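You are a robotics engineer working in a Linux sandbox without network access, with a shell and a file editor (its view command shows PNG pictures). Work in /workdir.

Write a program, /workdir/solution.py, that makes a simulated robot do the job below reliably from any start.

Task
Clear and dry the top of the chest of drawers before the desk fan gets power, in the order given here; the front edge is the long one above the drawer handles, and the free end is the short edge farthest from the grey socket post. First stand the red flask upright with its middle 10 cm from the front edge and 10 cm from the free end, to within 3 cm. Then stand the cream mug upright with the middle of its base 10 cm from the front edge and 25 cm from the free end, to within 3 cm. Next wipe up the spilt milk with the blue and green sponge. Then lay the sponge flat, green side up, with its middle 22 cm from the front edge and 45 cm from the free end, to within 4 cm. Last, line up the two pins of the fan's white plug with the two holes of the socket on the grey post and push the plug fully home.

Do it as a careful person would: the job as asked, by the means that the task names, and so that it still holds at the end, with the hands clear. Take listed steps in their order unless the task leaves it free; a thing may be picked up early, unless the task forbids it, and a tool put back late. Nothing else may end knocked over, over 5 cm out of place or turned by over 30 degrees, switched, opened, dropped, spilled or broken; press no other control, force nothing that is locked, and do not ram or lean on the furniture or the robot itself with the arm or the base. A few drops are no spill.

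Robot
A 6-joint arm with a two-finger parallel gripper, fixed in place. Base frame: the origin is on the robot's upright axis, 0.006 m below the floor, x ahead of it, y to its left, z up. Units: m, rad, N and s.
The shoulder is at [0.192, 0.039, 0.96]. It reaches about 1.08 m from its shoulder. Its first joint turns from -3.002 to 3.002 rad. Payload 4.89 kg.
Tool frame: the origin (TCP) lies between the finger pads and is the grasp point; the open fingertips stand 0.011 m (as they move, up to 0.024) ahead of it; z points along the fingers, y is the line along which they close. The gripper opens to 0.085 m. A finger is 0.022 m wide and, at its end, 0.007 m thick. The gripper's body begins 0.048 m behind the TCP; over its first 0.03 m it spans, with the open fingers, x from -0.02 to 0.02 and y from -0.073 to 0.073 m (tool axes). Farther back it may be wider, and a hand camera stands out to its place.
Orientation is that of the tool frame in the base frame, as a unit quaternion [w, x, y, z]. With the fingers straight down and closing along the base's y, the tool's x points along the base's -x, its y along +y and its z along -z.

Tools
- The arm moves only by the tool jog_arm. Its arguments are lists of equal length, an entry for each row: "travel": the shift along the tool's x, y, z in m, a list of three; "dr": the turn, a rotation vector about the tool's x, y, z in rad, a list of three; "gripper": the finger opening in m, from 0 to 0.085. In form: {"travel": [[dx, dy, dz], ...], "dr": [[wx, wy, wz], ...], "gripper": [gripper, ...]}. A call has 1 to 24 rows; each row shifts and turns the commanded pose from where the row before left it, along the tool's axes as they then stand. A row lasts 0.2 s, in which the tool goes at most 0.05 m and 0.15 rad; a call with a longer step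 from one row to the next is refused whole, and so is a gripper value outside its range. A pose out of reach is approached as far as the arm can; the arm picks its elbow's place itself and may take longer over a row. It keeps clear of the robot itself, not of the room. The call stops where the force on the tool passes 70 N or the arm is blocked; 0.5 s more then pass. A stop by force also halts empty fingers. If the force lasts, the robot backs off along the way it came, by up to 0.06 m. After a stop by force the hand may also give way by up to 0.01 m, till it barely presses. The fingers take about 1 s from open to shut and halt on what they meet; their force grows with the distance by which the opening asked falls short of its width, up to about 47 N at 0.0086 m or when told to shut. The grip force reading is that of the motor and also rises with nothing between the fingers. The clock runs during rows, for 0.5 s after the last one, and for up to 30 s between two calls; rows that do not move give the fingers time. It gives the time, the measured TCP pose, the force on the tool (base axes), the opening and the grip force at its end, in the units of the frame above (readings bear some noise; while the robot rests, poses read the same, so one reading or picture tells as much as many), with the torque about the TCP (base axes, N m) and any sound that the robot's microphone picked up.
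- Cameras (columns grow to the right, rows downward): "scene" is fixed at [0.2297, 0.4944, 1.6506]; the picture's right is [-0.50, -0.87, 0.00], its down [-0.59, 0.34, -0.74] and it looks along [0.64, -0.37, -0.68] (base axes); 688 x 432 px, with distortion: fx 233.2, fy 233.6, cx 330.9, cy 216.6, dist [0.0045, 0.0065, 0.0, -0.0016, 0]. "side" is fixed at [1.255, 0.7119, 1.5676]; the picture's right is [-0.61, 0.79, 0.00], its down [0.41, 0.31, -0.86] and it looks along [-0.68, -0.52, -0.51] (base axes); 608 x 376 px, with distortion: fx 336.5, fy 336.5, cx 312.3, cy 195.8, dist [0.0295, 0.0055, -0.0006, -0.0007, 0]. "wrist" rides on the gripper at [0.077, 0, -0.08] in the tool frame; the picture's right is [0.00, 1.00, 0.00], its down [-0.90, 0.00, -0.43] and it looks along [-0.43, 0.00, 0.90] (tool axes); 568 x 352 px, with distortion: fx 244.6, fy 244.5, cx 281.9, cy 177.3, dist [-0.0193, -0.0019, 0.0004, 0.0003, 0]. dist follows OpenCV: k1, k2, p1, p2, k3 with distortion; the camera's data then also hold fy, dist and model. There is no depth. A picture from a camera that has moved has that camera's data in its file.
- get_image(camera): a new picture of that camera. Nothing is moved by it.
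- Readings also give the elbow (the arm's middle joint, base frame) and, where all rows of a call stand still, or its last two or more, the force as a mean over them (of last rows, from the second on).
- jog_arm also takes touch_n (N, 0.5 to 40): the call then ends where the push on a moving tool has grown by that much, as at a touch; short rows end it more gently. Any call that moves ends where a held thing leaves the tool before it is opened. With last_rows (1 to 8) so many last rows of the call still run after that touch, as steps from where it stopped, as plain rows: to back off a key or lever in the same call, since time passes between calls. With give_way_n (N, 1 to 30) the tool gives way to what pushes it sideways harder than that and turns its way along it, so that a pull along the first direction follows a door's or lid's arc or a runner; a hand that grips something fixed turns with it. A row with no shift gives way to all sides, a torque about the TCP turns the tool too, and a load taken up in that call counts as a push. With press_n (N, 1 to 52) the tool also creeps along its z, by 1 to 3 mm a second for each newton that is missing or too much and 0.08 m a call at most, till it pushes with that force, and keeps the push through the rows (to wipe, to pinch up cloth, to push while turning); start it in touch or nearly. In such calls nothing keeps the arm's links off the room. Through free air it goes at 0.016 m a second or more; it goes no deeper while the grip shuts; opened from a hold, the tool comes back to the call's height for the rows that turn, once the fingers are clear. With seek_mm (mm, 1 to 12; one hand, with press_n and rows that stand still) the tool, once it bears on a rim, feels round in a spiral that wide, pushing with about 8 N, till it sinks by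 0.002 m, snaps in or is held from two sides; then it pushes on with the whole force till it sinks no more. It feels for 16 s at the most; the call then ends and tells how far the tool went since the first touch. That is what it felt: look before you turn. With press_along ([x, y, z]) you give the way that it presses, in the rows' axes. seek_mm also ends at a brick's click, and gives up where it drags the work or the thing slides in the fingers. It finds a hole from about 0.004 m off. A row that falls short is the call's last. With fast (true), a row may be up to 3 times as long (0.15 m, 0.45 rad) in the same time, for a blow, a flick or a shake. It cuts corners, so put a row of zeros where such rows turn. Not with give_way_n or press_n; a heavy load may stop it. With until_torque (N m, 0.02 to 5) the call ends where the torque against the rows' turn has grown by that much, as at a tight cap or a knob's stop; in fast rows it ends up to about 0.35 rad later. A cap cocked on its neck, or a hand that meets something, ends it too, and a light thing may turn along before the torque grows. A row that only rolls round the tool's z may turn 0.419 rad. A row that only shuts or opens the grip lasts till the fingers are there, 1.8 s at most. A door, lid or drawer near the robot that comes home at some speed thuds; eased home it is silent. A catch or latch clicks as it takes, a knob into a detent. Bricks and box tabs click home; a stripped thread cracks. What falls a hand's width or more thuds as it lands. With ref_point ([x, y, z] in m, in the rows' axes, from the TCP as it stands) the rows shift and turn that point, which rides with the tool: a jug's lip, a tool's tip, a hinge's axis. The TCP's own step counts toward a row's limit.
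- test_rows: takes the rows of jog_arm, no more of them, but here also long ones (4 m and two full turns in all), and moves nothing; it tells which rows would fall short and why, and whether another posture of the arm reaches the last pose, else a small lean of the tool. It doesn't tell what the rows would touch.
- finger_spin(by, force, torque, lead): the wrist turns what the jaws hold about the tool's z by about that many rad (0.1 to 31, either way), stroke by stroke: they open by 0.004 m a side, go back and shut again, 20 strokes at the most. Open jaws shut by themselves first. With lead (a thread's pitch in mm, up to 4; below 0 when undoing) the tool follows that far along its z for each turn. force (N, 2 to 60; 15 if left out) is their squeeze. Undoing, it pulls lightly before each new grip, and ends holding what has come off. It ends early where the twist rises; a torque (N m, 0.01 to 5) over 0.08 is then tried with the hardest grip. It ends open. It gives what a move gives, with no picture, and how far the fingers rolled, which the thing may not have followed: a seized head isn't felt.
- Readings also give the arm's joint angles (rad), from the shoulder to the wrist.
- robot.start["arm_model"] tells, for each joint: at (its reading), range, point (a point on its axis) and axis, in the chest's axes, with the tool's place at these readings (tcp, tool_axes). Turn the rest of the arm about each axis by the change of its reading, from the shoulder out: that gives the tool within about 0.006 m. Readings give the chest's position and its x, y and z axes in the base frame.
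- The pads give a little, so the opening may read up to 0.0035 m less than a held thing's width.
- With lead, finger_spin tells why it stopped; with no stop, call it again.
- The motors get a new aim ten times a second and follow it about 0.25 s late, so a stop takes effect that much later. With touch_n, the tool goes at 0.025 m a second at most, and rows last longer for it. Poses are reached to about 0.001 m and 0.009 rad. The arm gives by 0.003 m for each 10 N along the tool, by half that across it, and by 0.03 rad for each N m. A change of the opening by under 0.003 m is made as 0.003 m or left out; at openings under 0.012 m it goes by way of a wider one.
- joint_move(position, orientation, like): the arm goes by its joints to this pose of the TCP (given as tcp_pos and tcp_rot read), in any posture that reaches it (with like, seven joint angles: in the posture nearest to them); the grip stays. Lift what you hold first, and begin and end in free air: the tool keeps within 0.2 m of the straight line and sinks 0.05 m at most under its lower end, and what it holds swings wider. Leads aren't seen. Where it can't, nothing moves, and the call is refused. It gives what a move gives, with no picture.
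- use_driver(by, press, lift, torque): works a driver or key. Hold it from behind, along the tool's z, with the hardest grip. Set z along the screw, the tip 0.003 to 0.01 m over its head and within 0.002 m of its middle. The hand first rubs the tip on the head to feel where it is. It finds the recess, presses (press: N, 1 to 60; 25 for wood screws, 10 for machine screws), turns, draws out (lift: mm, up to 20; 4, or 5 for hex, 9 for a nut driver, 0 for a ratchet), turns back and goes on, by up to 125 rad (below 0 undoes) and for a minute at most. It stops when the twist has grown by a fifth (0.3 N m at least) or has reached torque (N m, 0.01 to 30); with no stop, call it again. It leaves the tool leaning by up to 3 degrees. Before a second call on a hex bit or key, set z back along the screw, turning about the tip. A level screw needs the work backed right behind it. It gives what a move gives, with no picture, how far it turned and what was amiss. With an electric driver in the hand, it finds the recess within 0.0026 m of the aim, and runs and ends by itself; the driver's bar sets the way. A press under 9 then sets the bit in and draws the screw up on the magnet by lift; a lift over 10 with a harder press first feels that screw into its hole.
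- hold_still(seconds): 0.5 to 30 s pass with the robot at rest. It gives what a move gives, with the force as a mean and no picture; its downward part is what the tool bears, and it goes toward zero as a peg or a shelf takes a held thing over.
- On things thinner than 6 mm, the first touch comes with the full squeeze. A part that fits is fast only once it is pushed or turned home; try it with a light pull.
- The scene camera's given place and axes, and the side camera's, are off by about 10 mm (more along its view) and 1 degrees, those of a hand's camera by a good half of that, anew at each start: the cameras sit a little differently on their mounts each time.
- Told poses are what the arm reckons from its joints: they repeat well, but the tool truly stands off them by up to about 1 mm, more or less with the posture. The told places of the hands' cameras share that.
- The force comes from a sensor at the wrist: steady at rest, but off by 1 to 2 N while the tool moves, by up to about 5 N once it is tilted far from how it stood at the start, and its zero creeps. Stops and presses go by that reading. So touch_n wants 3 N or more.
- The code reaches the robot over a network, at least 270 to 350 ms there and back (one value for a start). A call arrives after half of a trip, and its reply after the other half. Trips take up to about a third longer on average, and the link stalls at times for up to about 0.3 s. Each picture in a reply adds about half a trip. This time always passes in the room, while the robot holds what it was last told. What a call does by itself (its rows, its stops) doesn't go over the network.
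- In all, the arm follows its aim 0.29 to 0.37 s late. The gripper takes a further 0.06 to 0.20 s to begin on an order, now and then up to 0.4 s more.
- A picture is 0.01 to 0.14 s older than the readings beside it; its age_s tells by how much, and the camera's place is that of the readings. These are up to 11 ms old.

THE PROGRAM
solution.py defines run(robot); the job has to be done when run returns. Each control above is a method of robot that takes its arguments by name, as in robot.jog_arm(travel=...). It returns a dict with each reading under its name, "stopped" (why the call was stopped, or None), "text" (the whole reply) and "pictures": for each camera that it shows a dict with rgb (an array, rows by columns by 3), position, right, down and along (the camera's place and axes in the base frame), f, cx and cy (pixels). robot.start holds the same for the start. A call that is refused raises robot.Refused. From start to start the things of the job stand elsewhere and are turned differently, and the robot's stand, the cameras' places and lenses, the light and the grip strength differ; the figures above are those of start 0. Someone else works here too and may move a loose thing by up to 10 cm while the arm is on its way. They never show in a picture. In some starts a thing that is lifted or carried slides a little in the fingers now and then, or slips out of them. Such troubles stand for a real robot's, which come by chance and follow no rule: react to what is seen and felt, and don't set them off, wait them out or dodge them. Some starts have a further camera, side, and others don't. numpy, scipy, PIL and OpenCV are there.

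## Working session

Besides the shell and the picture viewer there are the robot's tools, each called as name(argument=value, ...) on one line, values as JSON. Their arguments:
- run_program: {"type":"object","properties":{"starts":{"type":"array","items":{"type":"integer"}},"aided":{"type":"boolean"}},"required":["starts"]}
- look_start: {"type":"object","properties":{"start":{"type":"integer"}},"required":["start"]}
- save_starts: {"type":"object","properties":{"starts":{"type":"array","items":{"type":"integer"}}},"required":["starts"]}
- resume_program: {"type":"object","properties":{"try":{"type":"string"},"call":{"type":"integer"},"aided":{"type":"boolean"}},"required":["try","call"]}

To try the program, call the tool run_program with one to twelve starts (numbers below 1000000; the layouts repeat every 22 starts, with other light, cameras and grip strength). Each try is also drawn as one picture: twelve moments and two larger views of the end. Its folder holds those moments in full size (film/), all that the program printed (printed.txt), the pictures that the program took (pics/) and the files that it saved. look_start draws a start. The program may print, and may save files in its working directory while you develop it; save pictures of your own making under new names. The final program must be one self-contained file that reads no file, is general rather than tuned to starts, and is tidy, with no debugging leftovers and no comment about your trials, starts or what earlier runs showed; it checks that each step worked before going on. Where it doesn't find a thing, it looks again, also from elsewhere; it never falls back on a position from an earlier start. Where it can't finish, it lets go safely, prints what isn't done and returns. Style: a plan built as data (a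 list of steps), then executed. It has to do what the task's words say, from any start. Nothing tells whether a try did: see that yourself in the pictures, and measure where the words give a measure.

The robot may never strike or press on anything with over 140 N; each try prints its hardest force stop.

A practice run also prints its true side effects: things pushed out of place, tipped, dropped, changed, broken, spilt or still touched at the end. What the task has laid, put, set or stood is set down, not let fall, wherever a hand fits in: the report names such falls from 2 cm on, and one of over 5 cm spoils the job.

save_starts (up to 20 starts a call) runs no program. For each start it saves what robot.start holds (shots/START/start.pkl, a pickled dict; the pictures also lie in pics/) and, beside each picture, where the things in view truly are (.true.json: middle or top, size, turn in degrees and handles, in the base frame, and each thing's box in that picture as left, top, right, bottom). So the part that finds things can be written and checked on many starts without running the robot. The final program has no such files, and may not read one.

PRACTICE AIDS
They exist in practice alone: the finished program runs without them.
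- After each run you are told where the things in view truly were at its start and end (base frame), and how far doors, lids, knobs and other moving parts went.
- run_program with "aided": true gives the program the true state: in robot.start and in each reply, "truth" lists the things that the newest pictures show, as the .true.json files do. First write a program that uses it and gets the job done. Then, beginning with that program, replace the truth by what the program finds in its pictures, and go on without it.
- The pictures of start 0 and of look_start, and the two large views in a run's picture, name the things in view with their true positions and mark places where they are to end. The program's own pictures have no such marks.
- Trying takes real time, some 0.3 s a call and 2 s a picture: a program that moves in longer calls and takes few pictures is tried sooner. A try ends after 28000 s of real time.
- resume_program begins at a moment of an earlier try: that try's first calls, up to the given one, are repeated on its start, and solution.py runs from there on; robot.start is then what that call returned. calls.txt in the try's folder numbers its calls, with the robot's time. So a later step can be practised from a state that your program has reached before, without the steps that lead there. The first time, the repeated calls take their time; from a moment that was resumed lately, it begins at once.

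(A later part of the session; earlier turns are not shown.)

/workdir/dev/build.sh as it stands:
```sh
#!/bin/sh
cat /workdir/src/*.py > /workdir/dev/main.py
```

View /workdir/pics/m2.png

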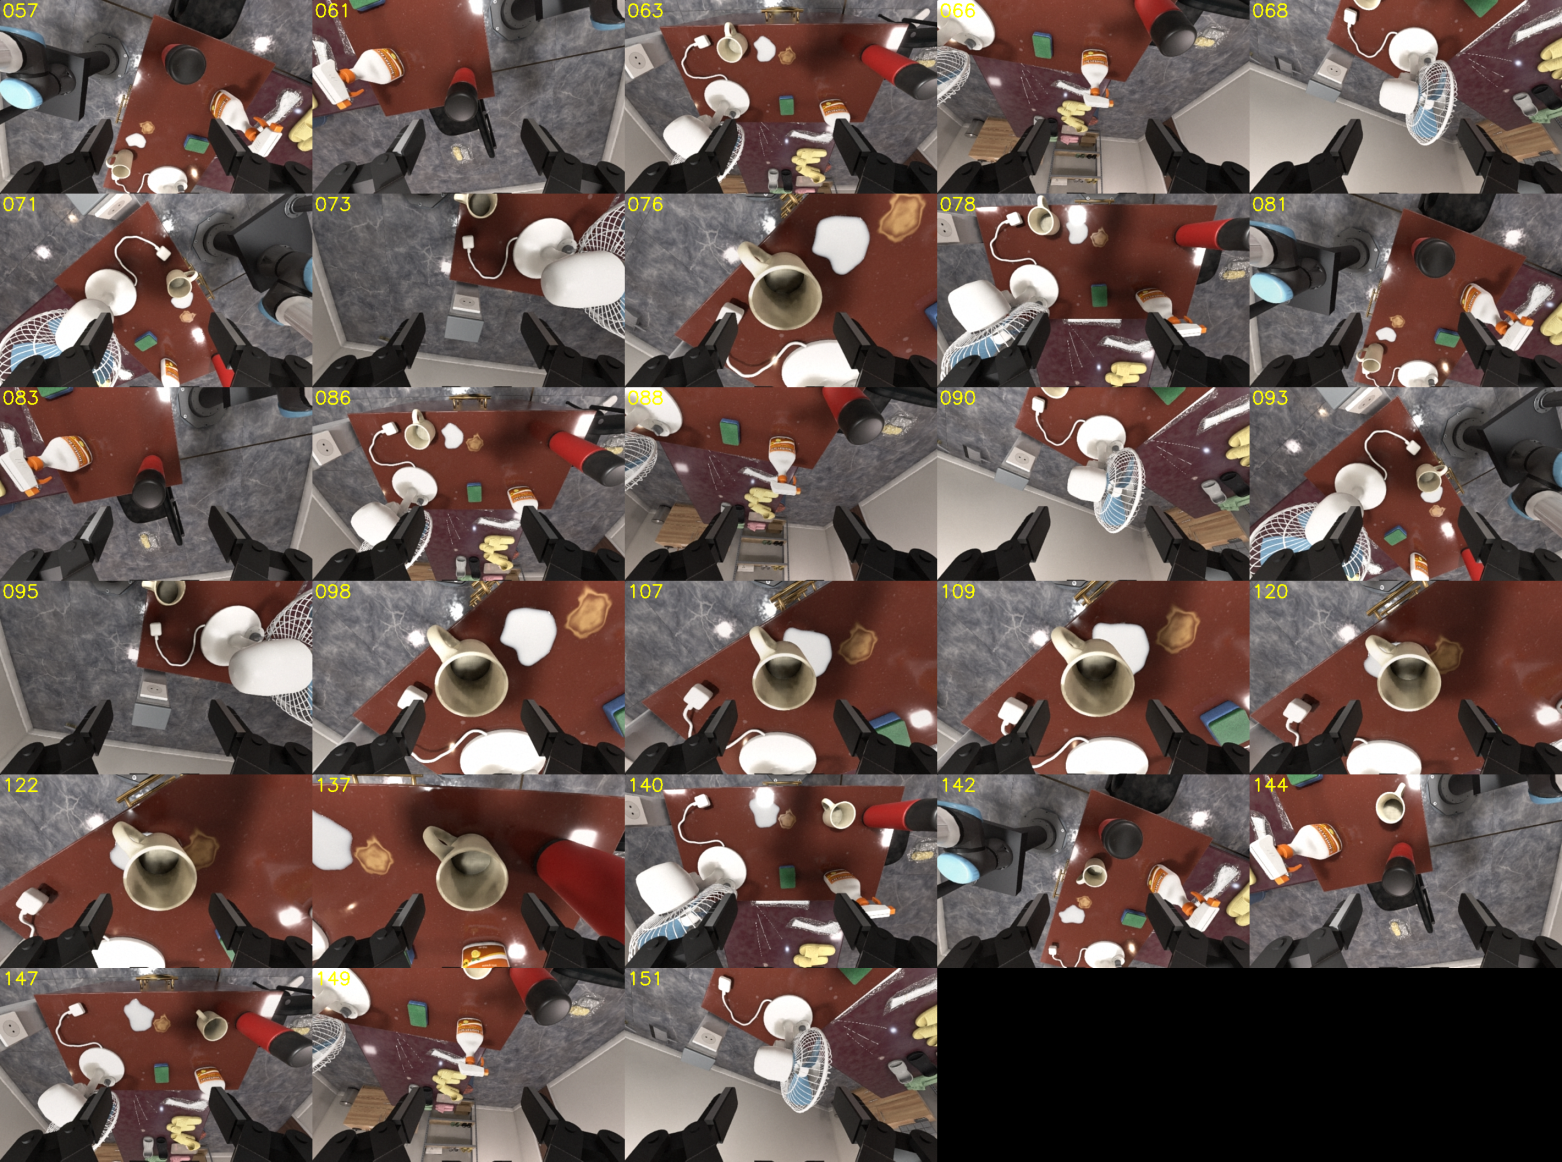

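```bash
cd /workdir && ls src dev; wc -l src/*; cat dev/final.sh; cat dev/ed.py; grep -n "def \|^class " solution.py | cut -c1-110
```

```text
dev:
__pycache__
build.sh
cal.pkl
col.py
collect_old.py
cord.pkl
data.py
ed.py
final.sh
geo.py
harness.py
held.py
hset.pkl
hset.py
hshow.py
ins.py
lg
log.txt
main.py
meas.py
milkview.py
mont.py
plug.pkl
ps.py
rec.py
sh.py
sock.pkl
solution_v1.py
src_bak1
stage.py
summ.py
summ2.py
t_clut.py
t_cord.py
t_film.py
t_grasp.py
t_held.py
t_pg.py
t_plug.py
t_plugview.py
t_re2.py
t_refind.py
t_sock.py
t_things.py
t_top.py
t_x.py
touch.py
why.py
wrapper.py
wrapper_drop.py
wrapper_plug.py
xlib.py
yaws.py

src:
00_head.py
10_picture.py
20_top.py
30_things.py
40_plug.py
50_arm.py
60_job.py
90_plan.py
  134 src/00_head.py
  137 src/10_picture.py
  138 src/20_top.py
  183 src/30_things.py
  187 src/40_plug.py
  157 src/50_arm.py
  543 src/60_job.py
   44 src/90_plan.py
 1523 total
#!/bin/sh
sh /workdir/dev/build.sh; grep -vE '^\s*(LOG\(|\w+\.debug)' /workdir/dev/main.py > /workdir/solution.py
cd /workdir; python3 -c "import ast;ast.parse(open('solution.py').read())"; grep -nE 'LOG|debug' solution.py; awk 'length>120{print FILENAME": "FNR}' solution.py; wc -l solution.py
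def edit(name,*pairs):
    import glob
    p=glob.glob('/workdir/src/%s*'%name)[0]; s=open(p).read()
    for q in pairs:
        if len(q)==2:
            assert s.count(q[0])==1,(s.count(q[0]),q[0]); s=s.replace(*q)
        else:
            a=s.index(q[0]); b=s.index(q[1],a); s=s[:a]+q[2]+s[b:]
    open(p,'w').write(s)
    import os; os.system('cd /workdir && sh dev/build.sh')
57:class Setback(Exception):
63:def unit(v):
67:def turn(rotvec):
71:def turn_between(a, b):
76:def level(angle):
81:def heading(v):
85:def wrap(angle, period=2 * np.pi):
89:def hand_down(yaw, lean=0.0):
95:class Pose:
99:    def of(self, points):
102:    def __matmul__(self, other):
105:    def inverse(self):
108:    def moved(self, shift):
111:    def backed(self, distance):
115:def line(start, end, step, turn_step=0.14):
122:def lattice(*axes):
126:def block(low, high, step):
131:def disc(radius):
137:class Lens:
140:    def __init__(self, rgb):
148:class Picture:
151:    def __init__(self, data, lens):
162:    def place(self):
166:    def axes(self):
170:    def tool(self):
175:    def project(self, points):
187:    def rays(self, pixels):
192:    def on_plane(self, pixels, point, normal=UP):
196:    def shows(self, pixels, border=3):
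204:    def top_colour(self):
208:    def flask_colour(self):
211:    def mug_colour(self):
214:    def pale(self):
217:    def grey(self):
221:    def green(self):
224:    def blue(self):
228:def sample(image, pixels):
236:def nearest_edges(image, pixels, normals, reach):
255:def votes(pictures, masks, points):
265:def biggest_part(mask):
275:class Top:
282:    def back(self):
286:    def along(self):
290:    def axes(self):
294:    def height(self):
297:    def world(self, local):
300:    def local(self, world):
303:    def over(self, point, height=0.0):
306:    def holds(self, points, border=0.0):
312:def guess_top(pictures):
332:def straight_edges(edges, step):
341:def pixel_normals(picture, points, tangents, across):
348:def finger_edges(picture):
361:def guess_mount(pictures):
374:def fit_top(pictures, top, calibrate):
383:    def apply(x):
387:    def misfit(x):
412:def lathe(profile, count=36):
418:def outline(picture, points, spacing=2.0):
431:def fit_outline(pictures, body, place, axes, freedom, reaches, find_edges):
456:def colour_edges(picture, pixels, normals, reach):
461:def find_upright(pictures, top, parts, profile):
479:def find_flask(pictures, top):
489:def find_mug(pictures, top):
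495:def find_handle(pictures, foot):
509:def find_sponge(pictures, top):
525:def find_clutter(pictures, top, known):
553:def find_milk(pictures, top, contrast, width):
570:class Thing:
595:def rounded_box(size, rounding):
605:def pale_share(pictures, points):
611:def guess_plug(pictures, top):
625:def pale_edges(picture, pixels, normals, reach):
633:def find_plug(pictures, top, guess):
667:def held_edges(picture, pixels, normals, reach):
673:def refind_plug(picture, expected):
685:def fit_held_plug(picture, expected):
693:def squared(hold):
700:def find_cord(pictures, top, plug):
716:def unwinding(plug, cord, anchor):
729:def find_holes(picture, top):
751:def find_socket(pictures, top):
775:def wrist_of(place, pointing):
783:def roll_of(pose):
789:def swing(start, end):
802:def arm_balls(pose):
818:def hand_balls(opening):
832:class Arm:
835:    def __init__(self, robot):
843:    def pose(self):
848:    def force(self):
852:    def width(self):
855:    def distance(self, points, ignoring=()):
861:    def room(self, pose, opening=None, ignoring=()):
874:    def jog(self, poses, start, **feel):
884:    def follow(self, corners, step=0.045, **feel):
897:    def route(self, start, goal, detours):
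907:    def travel(self, goal):
911:        def detours():
925:    def grip(self, opening):
932:def viewing_pose(eye, target, yaw):
939:def apart(a, b):
944:class Job:
945:    def __init__(self, robot):
956:    def photograph(self):
961:    def look(self, views):
974:    def look_at(self, point, eyes):
978:    def note(self, thing, pose):
983:    def find_top(self):
1007:    def take_stock(self, pictures):
1014:    def find_post(self):
1024:    def locate(self, thing):
1034:    def choose_grasp(self, thing):
1053:    def take(self, thing):
1080:    def check_hold(self):
1093:    def carry(self, spot, yaws):
1116:    def set_down(self):
1130:    def withdraw(self):
1138:    def let_go(self):
1147:    def stand_clear(self):
1153:    def spot_of(self, thing):
1156:    def put(self, thing):
1169:    def review(self, *things):
1178:    def milk_near(self, points, contrast):
1184:    def find_spill(self):
1192:    def rub(self):
1208:    def wipe(self):
1221:    def look_around_plug(self, guess):
1230:    def plug_guesses(self):
1237:    def locate_plug(self):
1251:    def seated(self, gap=0.0):
1256:    def leaves_loop(self, start, end, plug_turn):
1260:    def can_insert(self, grasp, hold):
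1267:    def parking_pose(self, grasp, hold):
1277:    def choose_plug_grasp(self, plug, cord):
1310:    def take_plug(self):
1341:    def check_plug_hold(self):
1350:    def bring_plug(self, goal):
1366:    def release_plug(self):
1371:    def put_plug_back(self):
1379:    def park_plug(self):
1400:    def press(self, **feel):
1406:    def press_home(self):
1414:    def pin_depth(self):
1417:    def insert_plug(self):
1440:    def push_plug_home(self):
1456:    def plug_in(self):
1468:class Step:
1489:def attempt(job, step):
1502:def run(robot):
```

```bash
cd /workdir && sed -n 12,56p solution.py; sed -n 412,507p solution.py; sed -n 568,592p solution.py; sed -n 800,930p solution.py
```

```text
UP = np.array([0.0, 0.0, 1.0])
NOTHING = np.zeros((0, 3))
OPEN = 0.085

# The arm: the point on its first axis at shoulder height, and the lengths of its links.
BASE = np.array([0.06, 0.0, 0.96])
UPPER_ARM, FOREARM, SIDESTEP, WRIST_LINK, HAND_LENGTH = 0.425, 0.392, 0.134, 0.1, 0.242

# The hand camera in the tool frame: its place, its tilt toward the fingers, its axes (right, down, along).
CAMERA_PLACE = np.array([0.0769, -0.0008, -0.0799])
CAMERA_TILT = 0.445
CAMERA_AXES = Rotation.from_euler("zy", [np.pi / 2, -CAMERA_TILT]).as_matrix()

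# Sizes of the things, in metres.
TOP_LENGTH, TOP_DEPTH, TALLEST = 0.881, 0.475, 0.41
FLASK_RADIUS, FLASK_HEIGHT = 0.038, 0.264
MUG_RADIUS, MUG_HEIGHT, MUG_REACH = 0.039, 0.095, 0.078
FLASK_PROFILE = [(0.034, 0.0), (0.0375, 0.006), (0.0375, 0.19), (0.0365, 0.22), (0.035, 0.255), (0.03, 0.264)]
MUG_PROFILE = [(0.034, 0.0), (0.039, 0.008), (0.039, MUG_HEIGHT)]
SPONGE = np.array([0.09, 0.06, 0.031])
PLUG = np.array([0.036, 0.040, 0.024])
PLUG_ROUNDING, PIN_LENGTH, PIN_GAP = 0.005, 0.019, 0.019

# Where the things belong: distances from the free end and from the front edge.
SPOTS = {"flask": (0.10, 0.10), "mug": (0.25, 0.10), "sponge": (0.45, 0.22)}

STANDOFF = 0.07         # the hand takes its last look this far before a grasp
LIFT = 0.02             # things are carried this high
LEANS = (0, 10, -10, 20, -20, 30, -30, 40, -40)
CLOSE_ENOUGH = 0.015    # a thing that is set down this near to its spot is in place
STILL_IN_PLACE = 0.026  # and it is not taken up again while it stays this near
PINS_CAUGHT = 0.003     # pins that have gone this far past the socket's face are in its holes
PUDDLE, FILM = 0.33, 0.11  # by how much standing milk, and a smear of it, are whiter than the top

# Views of the hand camera in the top's axes: (eye, target) over the whole top, and eyes as seen from a target.
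SURVEY = [([0.44, 0.14, 0.58], [0.44, 0.27, 0]), ([0.08, 0.04, 0.5], [0.22, 0.09, 0]),
          ([0.22, 0.06, 0.5], [0.07, 0.09, 0]), ([0.44, -0.06, 0.52], [0.44, 0.24, 0]),
          ([0.3, 0.0, 0.5], [0.22, 0.3, 0.22]), ([0.46, 0.08, 0.52], [0.68, 0.26, 0.25]),
          ([0.8, 0.02, 0.5], [0.65, 0.12, 0]), ([0.66, 0.04, 0.5], [0.86, 0.08, 0])]
SOCKET_EYES = [[-0.18, 0.0, 0.17], [-0.15, -0.12, 0.14]]
PLUG_EYES = [[-0.07, 0.05, 0.21], [-0.16, -0.02, 0.17], [-0.07, -0.14, 0.16], [0.0, -0.03, 0.21], [0.08, -0.11, 0.19]]
MILK_EYES = [[-0.06, -0.06, 0.28], [0.0, -0.02, 0.3], [0.06, -0.09, 0.28]]


def lathe(profile, count=36):
    """Points on a round body, from its (radius, height) profile."""
    ring = level(np.arange(count) * 2 * np.pi / count)
    return np.vstack([ring * radius + UP * height for radius, height in profile])


def outline(picture, points, spacing=2.0):
    """Points of a convex body on its outline in a picture, their pixels and the outward normals there."""
    pixels = picture.project(points)
    hull = cv2.convexHull(pixels.astype(np.float32), returnPoints=False)[:, 0]
    hull = np.append(hull, hull[0])
    sides = np.diff(pixels[hull], axis=0)
    run = np.r_[0, np.cumsum(np.linalg.norm(sides, axis=1))]
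    at = np.linspace(0, run[-1], int(np.clip(run[-1] / spacing, 16, 240)), endpoint=False)
    normals = unit(sides)[np.searchsorted(run, at, side="right") - 1] @ [[0, -1], [1, 0]]
    rim = np.column_stack([np.interp(at, run, c) for c in points[hull].T])
    return rim, picture.project(rim), normals


def fit_outline(pictures, body, place, axes, freedom, reaches, find_edges):
    """Move a convex body till its outline lies on edges of the pictures.

    freedom has a column (shift, turn) for each way it may move, as long as that move is likely.
    Gives the pose and the share of the outline that has found an edge.
    """
    for reach in reaches:
        slopes, gaps, count = [], [], 0
        for picture in pictures:
            rim, pixels, normals = outline(picture, place + body @ axes.T)
            offsets, shown, clear = find_edges(picture, pixels, normals, reach)
            moves = freedom[:3].T[:, None] + np.cross(freedom[3:].T[:, None], rim - place)
            slope = np.sum((picture.project(rim + 0.01 * moves) - pixels) * normals, axis=2).T / 0.01
            slopes.append(slope[shown & clear])
            gaps.append(offsets[shown & clear])
            count += shown.sum()
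        slopes, gaps = np.vstack(slopes), np.concatenate(gaps)
        step = np.zeros(freedom.shape[1])
        for scale in np.geomspace(reach, max(0.5, reach / 5), 5):
            weighted = slopes.T / (1 + ((gaps - slopes @ step) / scale) ** 2)
            step = np.linalg.solve(weighted @ slopes + 4 * np.eye(len(step)), weighted @ gaps)
        place, axes = place + freedom[:3] @ step, turn(freedom[3:] @ step) @ axes
    return place, axes, np.sum(np.abs(gaps - slopes @ step) < 1.2) / max(count, 1)


def colour_edges(picture, pixels, normals, reach):
    offsets, strength = nearest_edges(np.sqrt(picture.rgb + 8), pixels, normals, reach)
    return offsets, picture.shows(pixels), strength > 0.3


def find_upright(pictures, top, parts, profile):
    """Foot of a standing round thing. parts: (points inside it, a mask for each picture, least share on it)."""
    spots = top.world(lattice(np.arange(0, TOP_LENGTH, 0.008), np.arange(0, TOP_DEPTH, 0.008), [0])).reshape(-1, 3)
    for _ in range(2):
        shares = []
        for points, masks, _ in parts:
            hits, seen = votes(pictures, masks, spots[:, None] + points)
            shares.append(hits.sum(axis=1) / (seen.sum(axis=1) + 0.15 * len(points) * len(pictures)))
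        best = np.argmax(np.sum(shares, axis=0))
        foot = spots[best]
        spots = foot + lattice(*[np.arange(-5, 6) * 0.002] * 2, [0]).reshape(-1, 3)
    if any(share[best] < part[2] for share, part in zip(shares, parts)):
        return None
    foot, _, fitting = fit_outline(pictures, lathe(profile), foot, np.eye(3), np.eye(6)[:, :2] * 0.01,
                                   (10, 6, 3, 2), colour_edges)
    return foot if fitting > 0.4 else None


def find_flask(pictures, top):
    red = [(p.r > 2 * p.g) & (p.g - p.b < 0.11 * (p.r - p.g)) for p in pictures]
    black = [(p.r < 1.3 * p.g) & (p.g < 120) for p in pictures]
    body = lathe([(0.031, z) for z in (0.01, 0.07, 0.13, 0.19)], 6)
    parts = [(body, red, 0.02), (body, [r | k for r, k in zip(red, black)], 0.5),
             (lathe([(0.031, 0.21), (0.028, 0.255)], 6), black, 0.5)]
    foot = find_upright(pictures, top, parts, FLASK_PROFILE)
    return None if foot is None else Pose(foot, np.eye(3))


def find_mug(pictures, top):
    body = lathe([(0.033, z) for z in (0.012, 0.05, 0.09)], 8)
    foot = find_upright(pictures, top, [(body, [p.mug_colour() for p in pictures], 0.45)], MUG_PROFILE)
    return None if foot is None else Pose(foot, turn(UP * find_handle(pictures, foot)))


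def find_handle(pictures, foot):
    """The direction in which the mug's handle stands out."""
    angles = np.radians(np.arange(0, 360, 5))
    bow = np.array([(0.06, 0.078), (0.07, 0.068), (0.073, 0.055), (0.068, 0.04)])
    points = foot + level(angles)[:, None] * bow[:, :1] + UP * bow[:, 1:]
    masks = []
    for p in pictures:
        mask = p.mug_colour().astype(np.float32) - p.top_colour()
        cup = p.project(foot + lathe([(MUG_RADIUS + 0.002, 0), (MUG_RADIUS + 0.002, MUG_HEIGHT)]))
        masks.append(cv2.fillConvexPoly(mask, cv2.convexHull(cup.astype(np.int32)), 0))
    score = votes(pictures, masks, points)[0].sum(axis=1)
    return angles[np.argmax(ndimage.gaussian_filter1d(score, 1, mode="wrap"))]


@dataclass(eq=False)
class Thing:
    """A loose thing: how it is found, its shape about its foot, and how it is held."""
    name: str
    find: callable
    shape: np.ndarray
    grip_height: float
    width: float
    squeeze: float
    weight: float
    yaws: tuple
    cants: tuple = (0,)


FLASK_THING = Thing("flask", find_flask, lathe([(FLASK_RADIUS, z) for z in np.linspace(0, FLASK_HEIGHT, 14)], 16),
                    0.228, 0.074, 0.0, 8.0, tuple(range(0, 360, 20)))
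MUG_THING = Thing("mug", find_mug, np.vstack([lathe([(MUG_RADIUS, z) for z in np.linspace(0, MUG_HEIGHT, 7)], 16),
                                              block([MUG_RADIUS, 0, 0.02], [MUG_REACH, 0, 0.08], 0.012)]),
                  0.068, 0.077, 0.0, 3.0, (0, 180, 20, -20, 160, 200, 40, -40, 140, 220))
SPONGE_THING = Thing("sponge", find_sponge, block(SPONGE * [-0.5, -0.5, 0], SPONGE * [0.5, 0.5, 1], 0.015),
                     0.028, 0.045, 0.045, 0.0, (0, 180), (0, 8, -8, 15, -15))


# ---------------------------------------------------------------- plug and socket


def arm_balls(pose):
    """Balls (x, y, z, radius) that cover wrist and arm, or None where the pose is not in easy reach."""
    wrist, across, link = wrist_of(pose.place, pose.axes[:, 2])
    knuckle = wrist - WRIST_LINK * link
    span = knuckle - SIDESTEP * across - BASE
    length = np.linalg.norm(span)
    if (length > 0.805 or span @ np.cross(across, UP) < 0.12 or length < 0.22
            or abs(roll_of(pose)) > 3.0 or abs(pose.axes[:, 2] @ across) > 0.93):
        return None
    bend = np.arccos((UPPER_ARM ** 2 + length ** 2 - FOREARM ** 2) / (2 * UPPER_ARM * length))
    elbow = BASE + turn(-across * bend) @ span * UPPER_ARM / length
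    middles = np.vstack([np.linspace(wrist, knuckle, 3), np.linspace(knuckle, BASE + span - 0.02 * across, 4),
                         np.linspace(BASE + span, elbow, 8), np.linspace(elbow, BASE, 6) + SIDESTEP * across])
    return np.column_stack([middles, np.full(len(middles), 0.055)])


def hand_balls(opening):
    """Balls (x, y, z, radius) that cover the hand, in the tool frame."""
    tip, half = np.interp(opening, [0, 0.036, 0.06, OPEN], [0.024, 0.022, 0.019, 0.011]), opening / 2
    finger = [(x, half + 0.004, tip - back, 0.005) for x in (-0.007, 0, 0.007) for back in (0.004, 0.012, 0.02)]
    finger += [(0, half + 0.008, tip - 0.028, 0.011), (0, half + 0.016, tip - 0.046, 0.019),
               (0, half / 2 + 0.036, -0.052, 0.02), (0, half / 4 + 0.045, -0.078, 0.02),
               (0, 0.016, -0.068, 0.023), (0.083, 0.011, -0.097, 0.021)]
    link = np.linspace([half + 0.025, tip - 0.055], [0.062, tip - 0.105], 6)
    finger += [(x, y, z, 0.008) for x in (-0.008, 0.008) for y, z in link]
    body = [(0, 0, z, 0.043) for z in (-0.105, -0.135, -0.165, -0.195)]
    body += [(-0.04, 0, -0.102, 0.024), (-0.04, 0, -0.128, 0.024), (0.055, 0, -0.11, 0.022)]
    return np.vstack([finger, np.multiply(finger, [1, -1, 1, 1]), body])


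class Arm:
    """Moves the tool, clear of the chest and of the things that are known to stand on it."""

    def __init__(self, robot):
        self.robot, self.reading = robot, robot.start
        self.opening = OPEN
        self.top = None
        self.obstacles = {}
        self.load = NOTHING

    @property
    def pose(self):
        w, x, y, z = self.reading["tcp_rot"]
        return Pose(np.array(self.reading["tcp_pos"]), Rotation.from_quat([x, y, z, w]).as_matrix())

    @property
    def force(self):
        return np.array(self.reading["wrist_force"])

    @property
    def width(self):
        return self.reading["grip_width"]

    def distance(self, points, ignoring=()):
        """How far points are from the nearest obstacle."""
        gaps = [tree.query(points, distance_upper_bound=0.15)[0]
                for name, tree in self.obstacles.items() if name not in ignoring]
        return np.min(gaps + [np.full(len(points), 0.15)], axis=0)

    def room(self, pose, opening=None, ignoring=()):
        """The least gap around arm, hand and load at this pose; negative where it can't be taken."""
        arm, hand = arm_balls(pose), hand_balls(self.width if opening is None else opening)
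        if arm is None:
            return -1.0
        middles = np.vstack([arm[:, :3], pose.of(hand[:, :3]), pose.of(self.load)])
        radii = np.r_[arm[:, 3], hand[:, 3], np.full(len(self.load), 0.006)]
        gaps = self.distance(middles, ignoring) - radii
        if self.top:
            above = self.top.holds(middles, -0.05) & (radii > 0.01)
            gaps = np.r_[gaps, (middles[:, 2] - self.top.height - radii)[above]]
        return gaps.min()

    def jog(self, poses, start, **feel):
        rows = list(zip([start] + poses, poses))
        self.reading = self.robot.jog_arm(travel=[((b.place - a.place) @ a.axes).tolist() for a, b in rows],
                                          dr=[turn_between(a.axes, b.axes).tolist() for a, b in rows],
                                          gripper=[self.opening] * len(rows), **feel)
        stopped = self.reading["stopped"]
        if stopped and "as was asked" not in stopped and "seek_mm" not in feel:
            raise Setback(stopped)
        return bool(stopped)

    def follow(self, corners, step=0.045, **feel):
        """Go through these poses. Tells whether a touch that was asked for ended the move."""
        start = self.pose
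        poses = [pose for a, b in zip([start] + corners, corners) for pose in line(a, b, step)] + corners[-1:]
        for first in range(0, len(poses), 24):
            part = poses[first:first + 24]
            if self.jog(part, start, **feel):
                return True
            start = part[-1]
            if np.linalg.norm(self.pose.place - start.place) > 0.03:
                raise Setback("the arm fell short of its aim")
        return False

    def route(self, start, goal, detours):
        """The first way, by one of these lists of poses, that keeps clear; None if there is none."""
        wanted = min(0.02, self.room(start) - 0.004, self.room(goal) - 0.004)
        for corners in detours:
            if all(self.room(corner) > wanted for corner in corners):
                poses = [pose for a, b in zip([start] + corners, corners + [goal]) for pose in swing(a, b)]
                if all(self.room(pose) > wanted for pose in poses):
                    return poses
        return None

    def travel(self, goal):
        """Go to a pose: straight, or else higher up and nearer to the robot."""
        start = self.pose

        def detours():
            yield []
            for rise, pull in sorted(itertools.product(np.arange(0, 0.45, 0.05), (0, 0.07, 0.14, 0.25)), key=sum):
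                height = max(start.place[2], goal.place[2]) + rise
                ends = [end.moved(UP * (height - end.place[2])) for end in (start, goal)]
                pulled = [end.moved(-pull * self.top.back) for end in ends]
                yield [ends[0], *pulled, ends[1]] if pull else ends
                yield pulled

        poses = self.route(start, goal, detours())
        if poses is None:
            raise Setback("there is no free way for the arm")
        self.follow(poses)

    def grip(self, opening):
        self.opening = opening
        self.jog([self.pose], self.pose)


# ---------------------------------------------------------------- the job
```

```bash
cd /workdir && sed -n 944,1416p solution.py
```

```text
class Job:
    def __init__(self, robot):
        self.robot, self.arm = robot, Arm(robot)
        self.lens = self.top = self.socket = self.plug_near = None
        self.poses = {}
        self.held = self.hold = None
        self.unladen = self.slack_turn = 0.0
        self.milk = NOTHING
        self.plug_way, self.plug_grasps = [], []

    # ------------------------------------------------------------ looking

    def photograph(self):
        data = self.robot.get_image(camera="wrist")["pictures"]["wrist"]
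        self.lens = self.lens or Lens(data["rgb"])
        return Picture(data, self.lens)

    def look(self, views):
        """Pictures from (eye, target) pairs in the top's axes; an eye is shifted as far as it takes to be free."""
        nudges = block([-0.12, -0.12, -0.09], [0.12, 0.12, 0.12], 0.03)
        pictures = []
        for eye, target in self.top.world(views):
            for nudge in sorted(nudges, key=np.linalg.norm):
                pose = viewing_pose(eye + nudge, target, heading(target - eye))
                if self.arm.room(pose) > 0.015:
                    self.arm.travel(pose)
                    pictures.append(self.photograph())
                    break
        return pictures

    def look_at(self, point, eyes):
        target = self.top.local(point)
        return self.look([(target + eye, target) for eye in eyes])

    def note(self, thing, pose):
        self.poses[thing] = pose
        if pose:
            self.arm.obstacles[thing.name] = cKDTree(pose.of(thing.shape))

    def find_top(self):
        """Find the chest's top, and learn from it how the hand camera sits."""
        arm, pictures, top = self.arm, [], None
        for yaw in (0.1, 0.8, -0.6, 1.5, -1.3):
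            eye = BASE + level(yaw) * 0.345 + UP * 0.59
            ahead = Pose(BASE, turn(-UP * heading(arm.pose.place - BASE) / 2)) @ arm.pose.moved(-BASE)
            raised = ahead.moved(UP * max(0.0, eye[2] - 0.15 - ahead.place[2]))
            arm.follow([ahead, raised] + swing(raised, viewing_pose(eye, eye + level(yaw) * 0.36 - UP, yaw)))
            pictures.append(self.photograph())
            top = guess_top(pictures)
            if top and (top := fit_top(pictures, top, calibrate=False)):
                break
        else:
            raise Setback("the chest of drawers is not to be seen")
        self.top = arm.top = top
        unknown = block([-0.15, -0.1, 0], [TOP_LENGTH + 0.15, TOP_DEPTH + 0.1, TALLEST - 0.02], 0.015)
        arm.obstacles = {"clutter": cKDTree(top.world(unknown))}
        pictures += self.look(SURVEY)
        guess_mount(pictures)
        if not (top := fit_top(pictures, top, calibrate=True)):
            raise Setback("the edges of the top are not clear")
        self.top = arm.top = top
        self.take_stock(pictures)

    def take_stock(self, pictures):
        for thing in (FLASK_THING, MUG_THING, SPONGE_THING):
            self.note(thing, thing.find(pictures, self.top))
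        known = [pose.place for pose in self.poses.values() if pose]
        self.arm.obstacles["clutter"] = cKDTree(find_clutter(pictures, self.top, known))
        return pictures

    def find_post(self):
        """Find the socket, which tells the free end from the other."""
        for side, back in itertools.product((1, -1), (0.07, 0.24, 0.4)):
            self.top.post_side = side
            self.socket = find_socket(self.look_at(self.top.world([TOP_LENGTH, back, 0.12]), SOCKET_EYES), self.top)
            if self.socket is not None:
                self.arm.obstacles["post"] = cKDTree(self.socket + POST @ self.top.axes)
                return
        raise Setback("the socket is not to be seen")

    def locate(self, thing):
        """Where the thing was last seen; if it has been lost from sight, the whole top is looked over."""
        if not self.poses[thing]:
            self.take_stock(self.look(SURVEY))
        if not self.poses[thing]:
            raise Setback(f"the {thing.name} is not to be seen standing on the top")
        return self.poses[thing]

    # ------------------------------------------------------------ taking, carrying and setting down

    def choose_grasp(self, thing):
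        """The most upright pose with room to take the thing, and how the hand will then sit on the thing."""
        arm, pose = self.arm, self.locate(thing)
        best = np.inf, None
        for yaw, lean, cant in itertools.product(*map(np.radians, (thing.yaws, LEANS, thing.cants))):
            hold = Pose(UP * thing.grip_height, hand_down(yaw, lean))
            grasp = pose @ Pose(hold.place, hold.axes @ turn([cant, 0, 0]))
            roll = roll_of(grasp)
            cost = 2 * abs(lean) + 4 * abs(cant) + 0.15 * abs(roll - roll_of(arm.pose)) + 0.1 * abs(roll)
            if cost < best[0]:
                room = min(arm.room(grasp.backed(d), OPEN, [thing.name]) for d in (0, STANDOFF / 2, STANDOFF))
                cost += 60 * max(0.025 - room, 0)
                if room > 0 and cost < best[0]:
                    best = cost, (grasp, hold)
        if not best[1]:
            self.poses[thing] = None
            raise Setback(f"there is no room to take the {thing.name}")
        return best[1]

    def take(self, thing):
        """Look at the thing from just above till it is where it was expected, then grip and lift it."""
        arm = self.arm
        for _ in range(5):
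            grasp, hold = self.choose_grasp(thing)
            expected = self.poses[thing]
            arm.travel(grasp.backed(STANDOFF))
            seen = thing.find([self.photograph()], self.top)
            self.note(thing, seen)
            if seen and arm.obstacles[thing.name].query(expected.of(thing.shape))[0].max() < 0.012:
                break
        else:
            raise Setback(f"the {thing.name} does not stay where it is seen")
        grasp = grasp.moved(seen.place - expected.place)
        arm.follow([grasp.backed(STANDOFF)])
        self.unladen = arm.force[2]
        if arm.follow([grasp], touch_n=5):
            self.poses[thing] = None
            raise Setback(f"the fingers met the {thing.name} on their way down")
        arm.grip(thing.squeeze)
        self.held, self.hold, arm.load = thing, hold, hold.inverse().of(thing.shape)
        del arm.obstacles[thing.name]
        if abs(arm.width - thing.width) > 0.007:
            raise Setback(f"the fingers did not close on the {thing.name}")
        arm.follow([arm.pose.moved(UP * LIFT)], 0.007)
        self.check_hold()

    def check_hold(self):
        """Make sure that the hand still bears the thing: by its weight, or by sight if it is too light for that."""
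        arm = self.arm
        if self.held.weight:
            borne = self.unladen - arm.force[2] > 0.4 * self.held.weight
        else:
            picture = self.photograph()
            near_end = arm.pose.of(arm.load[arm.load[:, 0] > 0.01])
            hits, seen = votes([picture], [picture.green() | picture.blue()], near_end)
            borne = hits.sum() > 0.4 * seen.sum()
        if not borne or arm.reading["finger_force"] < 2.5:
            raise Setback(f"the {self.held.name} has slipped in the fingers")

    def carry(self, spot, yaws):
        """Carry the held thing, just above the top, till it hangs over the spot, turned to one of these yaws."""
        arm, start = self.arm, self.arm.pose
        goals = [Pose(self.top.over(spot, LIFT), turn(UP * yaw)) @ self.hold for yaw in yaws]
        goals.sort(key=lambda goal: abs(roll_of(goal) - roll_of(start)) + 100 * max(0.03 - arm.room(goal), 0))
        shifts = sorted(block([-0.24, -0.24, 0], [0.24, 0.24, 0], 0.04), key=np.linalg.norm)
        for goal in filter(lambda goal: arm.room(goal) > 0, goals):
            straight = swing(start, goal)
            turns = straight[len(straight) // 2].axes, start.axes, goal.axes
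            detours = [[Pose((start.place + goal.place) / 2 + shift, axes)] for shift in shifts for axes in turns]
            if poses := arm.route(start, goal, [[]] + detours):
                break
        else:
            raise Setback(f"there is no free way for the {self.held.name}")
        if self.held.weight:
            for first in range(0, len(poses), 2):
                arm.follow(poses[first:first + 2], touch_n=3)
                self.check_hold()
        else:
            arm.follow(poses)
            self.check_hold()
        arm.follow([goal], 0.01)

    def set_down(self):
        """Lower what is held till the top bears it, open the fingers and draw the hand back."""
        arm, thing = self.arm, self.held
        self.held, arm.load = None, NOTHING
        if not thing.weight or self.unladen - arm.force[2] > 0.4 * thing.weight:
            gap = (arm.pose @ self.hold.inverse()).place[2] - self.top.height
            with contextlib.suppress(Setback):
                arm.follow([arm.pose.moved(-UP * (gap + 0.004))], 0.003, touch_n=3 + thing.weight / 3)
        arm.grip(OPEN)
        pose = arm.pose @ self.hold.inverse()
        self.note(thing, Pose(self.top.over(pose.place), pose.axes))
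        self.withdraw()
        self.note(thing, thing.find([self.photograph()], self.top))

    def withdraw(self):
        """Draw the hand back along its fingers, and open them once there is room."""
        arm = self.arm
        poses = [arm.pose.backed(STANDOFF + extra) for extra in (0, 0.03, 0.06, 0.09)]
        arm.follow([max(poses, key=lambda pose: min(arm.room(pose, OPEN), 0.005))], 0.015)
        if arm.opening < OPEN:
            arm.grip(OPEN)

    def let_go(self):
        """Free the hand, whatever it was doing."""
        if self.held is PLUG_THING:
            self.put_plug_back()
        elif self.held:
            self.set_down()
        elif self.top and (self.arm.opening < OPEN or self.arm.room(self.arm.pose) < 0.01):
            self.withdraw()

    def stand_clear(self):
        """Raise the hand well away from everything, without turning it."""
        arm = self.arm
        shifts = block([-0.08, -0.08, 0.08], [0, 0, 0.2], 0.04) @ self.top.axes
        arm.travel(max((arm.pose.moved(shift) for shift in shifts), key=arm.room))

    def spot_of(self, thing):
        return self.top.world([*SPOTS[thing.name], 0])

    def put(self, thing):
        """Bring a thing to its spot and see that it stands there."""
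        spot = self.spot_of(thing)
        if self.held is not thing:
            if apart(self.locate(thing).place, spot) < CLOSE_ENOUGH:
                return
            self.take(thing)
        yaw = heading((self.arm.pose @ self.hold.inverse()).axes[:, 0])
        self.carry(spot, yaw + np.radians(np.arange(0, 360, 30)))
        self.set_down()
        if apart(self.locate(thing).place, spot) > CLOSE_ENOUGH:
            raise Setback(f"the {thing.name} stands off its spot")

    def review(self, *things):
        """Look over the whole top, and bring back what is no longer at its spot."""
        self.take_stock(self.look(SURVEY))
        for thing in things:
            if apart(self.locate(thing).place, self.spot_of(thing)) > STILL_IN_PLACE:
                self.put(thing)

    # ------------------------------------------------------------ wiping

    def milk_near(self, points, contrast):
        """Points with milk on them, at or near these, from a close look."""
        patches = find_milk(self.look_at(points.mean(axis=0), MILK_EYES), self.top, contrast, 0.012)
        return np.vstack([NOTHING] + [patch for patch in patches if cKDTree(points).query(patch)[0].min() < 0.05
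                                      and np.median(self.arm.distance(patch)) > 0.025])

    def find_spill(self):
        pictures = self.take_stock(self.look(SURVEY))
        patches = [patch for patch in find_milk(pictures, self.top, PUDDLE, 0.016)
                   if np.median(self.arm.distance(patch)) > 0.025]
        self.milk = self.milk_near(max(patches, key=len), PUDDLE) if patches else NOTHING
        if not len(self.milk):
            raise Setback("no milk is to be seen")

    def rub(self):
        """Press the sponge on the top and take it over the milk and around, in overlapping lanes, three times."""
        arm, top = self.arm, self.top
        low, high = top.local(self.milk).min(axis=0), top.local(self.milk).max(axis=0)
        front, back = max(low[1] - 0.015, 0.024), min(high[1] + 0.01, TOP_DEPTH - 0.024)
        lanes = np.linspace(low[0] + 0.015, high[0] - 0.015, 2 + int((high[0] - low[0]) / 0.07))
        corners = [top.world([lane, v, 0]) for lane in lanes for v in (front, back, front)]
        self.take(SPONGE_THING)
        for _ in range(3):
            self.carry(corners[0], heading(top.along) + np.array([0, np.pi]))
            arm.follow([arm.pose.moved(-UP * (LIFT + 0.003))], 0.003, touch_n=4)
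            arm.follow([arm.pose.moved(corner - corners[0]) for corner in corners[1:]], 0.012,
                       press_n=6, press_along=(-UP @ arm.pose.axes).tolist())
            arm.follow([arm.pose.moved(UP * LIFT)], 0.01)
            self.check_hold()

    def wipe(self):
        """Wipe till no milk shows. The sponge is put aside each time to give the camera a free view."""
        for contrast in (FILM, FILM, PUDDLE):
            self.rub()
            self.put(SPONGE_THING)
            left = self.milk_near(self.milk, contrast)
            if not len(left):
                return
            self.milk = np.vstack([self.milk, left])
        raise Setback("some milk is left")

    # ------------------------------------------------------------ the plug

    def look_around_plug(self, guess):
        """Close pictures from all sides of a place; the hand keeps above where the cord may arch."""
        arm, top = self.arm, self.top
        arm.obstacles["cord"] = cKDTree(top.over(guess) + block([-0.12, -0.1, 0], [0.12, 0.1, 0.11], 0.015) @ top.axes)
        try:
            return self.look_at(guess, PLUG_EYES)
        finally:
            del arm.obstacles["cord"]

    def plug_guesses(self):
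        """Where to look for the plug: where it was left, then at white lumps anywhere on the top."""
        if self.plug_near is not None:
            yield self.plug_near
        guesses = guess_plug(self.look(SURVEY), self.top)
        yield from [guess for guess in guesses if self.arm.distance([guess], ["post", "cord"]) > 0.015][:3]

    def locate_plug(self):
        """Pose of the plug on the top and points of its cord."""
        for guess in self.plug_guesses():
            for _ in range(2):
                pictures = self.look_around_plug(guess)
                nearby = [near for near in guess_plug(pictures, self.top) if apart(near, guess) < 0.12]
                if not nearby:
                    break
                if apart(nearby[0], guess) < 0.04 and (plug := find_plug(pictures, self.top, nearby[0])):
                    self.plug_near = plug.place
                    return plug, find_cord(pictures, self.top, plug)
                guess = nearby[0]
        raise Setback("the plug is not to be seen on the top")

    def seated(self, gap=0.0):
        """Pose of the plug, cord down, this far from home in the socket."""
        along = self.top.along
        return Pose(self.socket - along * (PLUG[2] / 2 + gap), np.column_stack([np.cross(along, UP), UP, -along]))

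    def leaves_loop(self, start, end, plug_turn):
        """Whether the wrist goes the wrong way round between two poses that should turn the plug by so much."""
        return abs(roll_of(start) - roll_of(end) - plug_turn) > np.pi

    def can_insert(self, grasp, hold):
        """Whether the plug, taken like this, can go into the socket without the hand or the cord in the way."""
        home = self.seated() @ hold
        return (-0.85 < home.axes[2, 2] < 0 and self.arm.room(home, PLUG[0], ["post"]) > 0.005
                and hold.of(hand_balls(PLUG[0])[:, :3])[:, 2].min() > -PLUG[2] / 2 + 0.003
                and not self.leaves_loop(grasp, home, self.slack_turn + 1.2 * self.top.post_side))

    def parking_pose(self, grasp, hold):
        """Pose of the tool that stands the plug in the open, with its cord unwound; None if there is none."""
        spot = self.top.over(self.socket - 0.21 * self.top.along, PLUG[2] / 2 + PIN_LENGTH)
        for yaw in sorted(np.radians(np.arange(-120, 121, 15)), key=lambda a: abs(a + np.clip(self.slack_turn, -1, 1))):
            pose = Pose(spot, turn(UP * (self.top.yaw + np.pi / 2 + yaw))) @ hold
            if (not self.leaves_loop(grasp, pose, self.slack_turn + yaw)
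                    and min(self.arm.room(pose.backed(d), PLUG_OPENING) for d in (0, STANDOFF)) > 0.003):
                return pose
        return None

    def choose_plug_grasp(self, plug, cord):
        """Pose and opening to take the plug by its sides, clear of post and cord; if possible, ready to go in."""
        best = np.inf, None
        choices = itertools.product((-90, 90), range(-60, 61, 10), (0, 0.008, -0.008),
                                    sorted(range(-32, 33, 8), key=abs), (0, 10, -10, 20, -20))
        for yaw, lean, shift, cant, skew in choices:
            axes = hand_down(np.radians(yaw), np.radians(lean))
            askew = turn(UP * np.radians(skew)) @ axes @ turn([np.radians(cant), 0, 0])
            _, twist, tip = np.abs(askew[:, 1])
            cost = abs(shift) * 60 + abs(axes[1, 2] + 0.38) / 2 + 18 * twist ** 2 + 22 * tip ** 2 + abs(cant) / 200
            if cost > best[0] or np.hypot(twist, tip) > 0.58:
                continue
            grasp = plug @ Pose(np.array([0, shift, 0.002]), askew).backed(0.016 - 0.0001 * abs(cant))
            opening = PLUG_OPENING + 0.017 * twist + 0.009 * tip
            too_low = max(self.top.height + 0.007 - grasp.of(hand_balls(opening)[:, :3])[:, 2].min(), 0)
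            grasp = grasp.moved(UP * too_low)
            room = min(self.arm.room(grasp.backed(d), opening) for d in (0, 0.03, STANDOFF))
            if room < 0.002 or too_low > 0.008:
                continue
            x, y, z = np.abs(grasp.inverse().of(cord) + [0, 0, 0.1]).T
            pinched = np.sum((x < 0.012) & (y < opening / 2 + 0.005) & (z < 0.123))
            brushed = np.sum((x < 0.025) & (y < 0.07) & (z < 0.09))
            cost += 100 * max(0.01 - room, 0) + 500 * too_low + min(np.sqrt(pinched) / 2, 3) + np.sqrt(brushed) / 8
            cost += 2 * sum(np.linalg.norm(turn_between(grasp.axes, tried)) < 0.25 for tried in self.plug_grasps)
            hold = squared(plug.inverse() @ grasp)
            if cost < best[0] and not self.can_insert(grasp, hold):
                cost += 2 if self.parking_pose(grasp, hold) else np.inf
            if cost < best[0]:
                best = cost, (grasp, opening)
        if not best[1]:
            raise Setback("there is no room to take the plug")
        return best[1]

    def take_plug(self):
        """Grip the plug by its sides. Tells whether it sits so that it can go into the socket."""
        arm = self.arm
        plug, cord = self.locate_plug()
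        fan = arm.obstacles["clutter"]
        self.slack_turn = unwinding(plug, cord, fan.data[fan.query(plug.place)[1]])
        grasp, opening = self.choose_plug_grasp(plug, cord)
        arm.obstacles["cord"] = cKDTree(np.vstack([cord, plug.of(PLUG_THING.shape)]))
        arm.grip(opening)
        arm.travel(grasp.backed(STANDOFF))
        del arm.obstacles["cord"]
        picture = self.photograph()
        if sample(picture.grey(), picture.project(plug.of(PLUG_BODY * 0.85))).mean() < 0.9:
            raise Setback("the plug has moved")
        self.plug_grasps.append(grasp.axes)
        arm.follow([grasp.backed(0.04)], 0.01)
        if arm.follow([grasp], touch_n=6):
            raise Setback("the fingers met something on their way to the plug")
        plug = refind_plug(self.photograph(), plug) or plug
        if abs(plug.axes[:, 0] @ arm.pose.axes[:, 1]) < 0.75:
            raise Setback("the plug has tipped over between the fingers")
        self.held, self.hold = PLUG_THING, plug.inverse() @ arm.pose
        self.plug_way = [arm.pose, arm.pose.backed(0.015).moved(UP * 0.008)]
        arm.grip(0.0)
        arm.follow(self.plug_way[1:], 0.006)
        if arm.width < PLUG[0] - 0.004:
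            raise Setback("the fingers did not close on the plug")
        square = arm.width < PLUG[0] + 0.0015
        self.hold = squared(self.hold) if square else self.hold
        return square and self.can_insert(arm.pose, self.hold)

    def check_plug_hold(self):
        """Make sure that the plug is still between the pads, and see whether it has slid."""
        if abs(self.arm.width - PLUG[0]) > 0.002:
            raise Setback("the plug has slipped in the fingers")
        plug = fit_held_plug(self.photograph(), self.arm.pose @ self.hold.inverse())
        if not plug:
            raise Setback("the plug has turned in the fingers")
        self.hold = plug.inverse() @ self.arm.pose

    def bring_plug(self, goal):
        """Take the plug to a pose of the tool, without far detours that would stretch the cord."""
        arm, start = self.arm, self.arm.pose
        straight = swing(start, goal)
        shifts = sorted(block([-0.12, -0.03, -0.03], [0.03, 0.06, 0.06], 0.03) @ self.top.axes, key=np.linalg.norm)
        turns = straight[len(straight) // 2].axes, start.axes, goal.axes
        detours = [[Pose((start.place + goal.place) / 2 + shift, axes)] for shift in shifts for axes in turns]
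        detours += [[start.moved(shift), goal.moved(shift)] for shift in shifts if shift[2] >= 0]
        arm.load = self.hold.inverse().of(PLUG_THING.shape)
        poses = arm.route(start, goal, [[]] + detours)
        if not poses:
            raise Setback("there is no free way for the plug")
        for first in range(0, len(poses), 4):
            arm.follow(poses[first:first + 4], 0.02)
            self.plug_way += poses[first:first + 4]

    def release_plug(self):
        self.held, self.arm.load = None, NOTHING
        self.arm.grip(max(self.arm.width, PLUG[0]) + 0.014)
        self.withdraw()

    def put_plug_back(self):
        """Take the plug back along the way it came, unless it has left the fingers."""
        if self.arm.width > PLUG[2] - 0.004:
            with contextlib.suppress(Setback):
                self.arm.follow(self.plug_way[:0:-1], 0.02)
                self.arm.follow(self.plug_way[:1], 0.004, touch_n=3)
        self.release_plug()

    def park_plug(self):
        """Stand the plug on its pins where it is easier to take.

        The cord springs back, so it is bent farther than that and eased again before the fingers open.
        """
        arm, grasp = self.arm, self.plug_way[0]
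        farthest = self.parking_pose(grasp, self.hold)
        if not farthest:
            raise Setback("there is no room to stand the plug")
        self.bring_plug(farthest.moved(UP * 0.02))
        plug = farthest @ self.hold.inverse()
        for share in (0.4, 0.3, 0.2, 0.1, 0):
            back = turn(UP * share * (roll_of(farthest) - roll_of(grasp)))
            self.plug_near = plug.place + share * (grasp.place - plug.place) * [1, 1, 0]
            eased = Pose(self.plug_near, back @ plug.axes) @ self.hold
            if min(arm.room(eased.backed(d), PLUG_OPENING) for d in (0, STANDOFF)) > 0.01:
                break
        self.bring_plug(eased.moved(UP * 0.015))
        arm.follow([eased.moved(-UP * 0.001)], 0.003, touch_n=3)
        self.release_plug()

    def press(self, **feel):
        """Push toward the socket. Tells whether the plug was heard to snap home."""
        arm = self.arm
        arm.jog([arm.pose] * 14, arm.pose, press_along=(self.top.along @ arm.pose.axes).tolist(), **feel)
        return "snap" in arm.reading["text"]

    def press_home(self):
        """Push firmly, giving way to the holes, and ease off again. Tells whether the plug has snapped home."""
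        snapped = False
        with contextlib.suppress(Setback):
            snapped = self.press(press_n=20, give_way_n=2) or self.press(press_n=52, give_way_n=2)
        self.press(press_n=3, give_way_n=2)
        return snapped

    def pin_depth(self):
        return PIN_LENGTH - ((self.seated() @ self.hold).place - self.arm.pose.place) @ self.top.along
```

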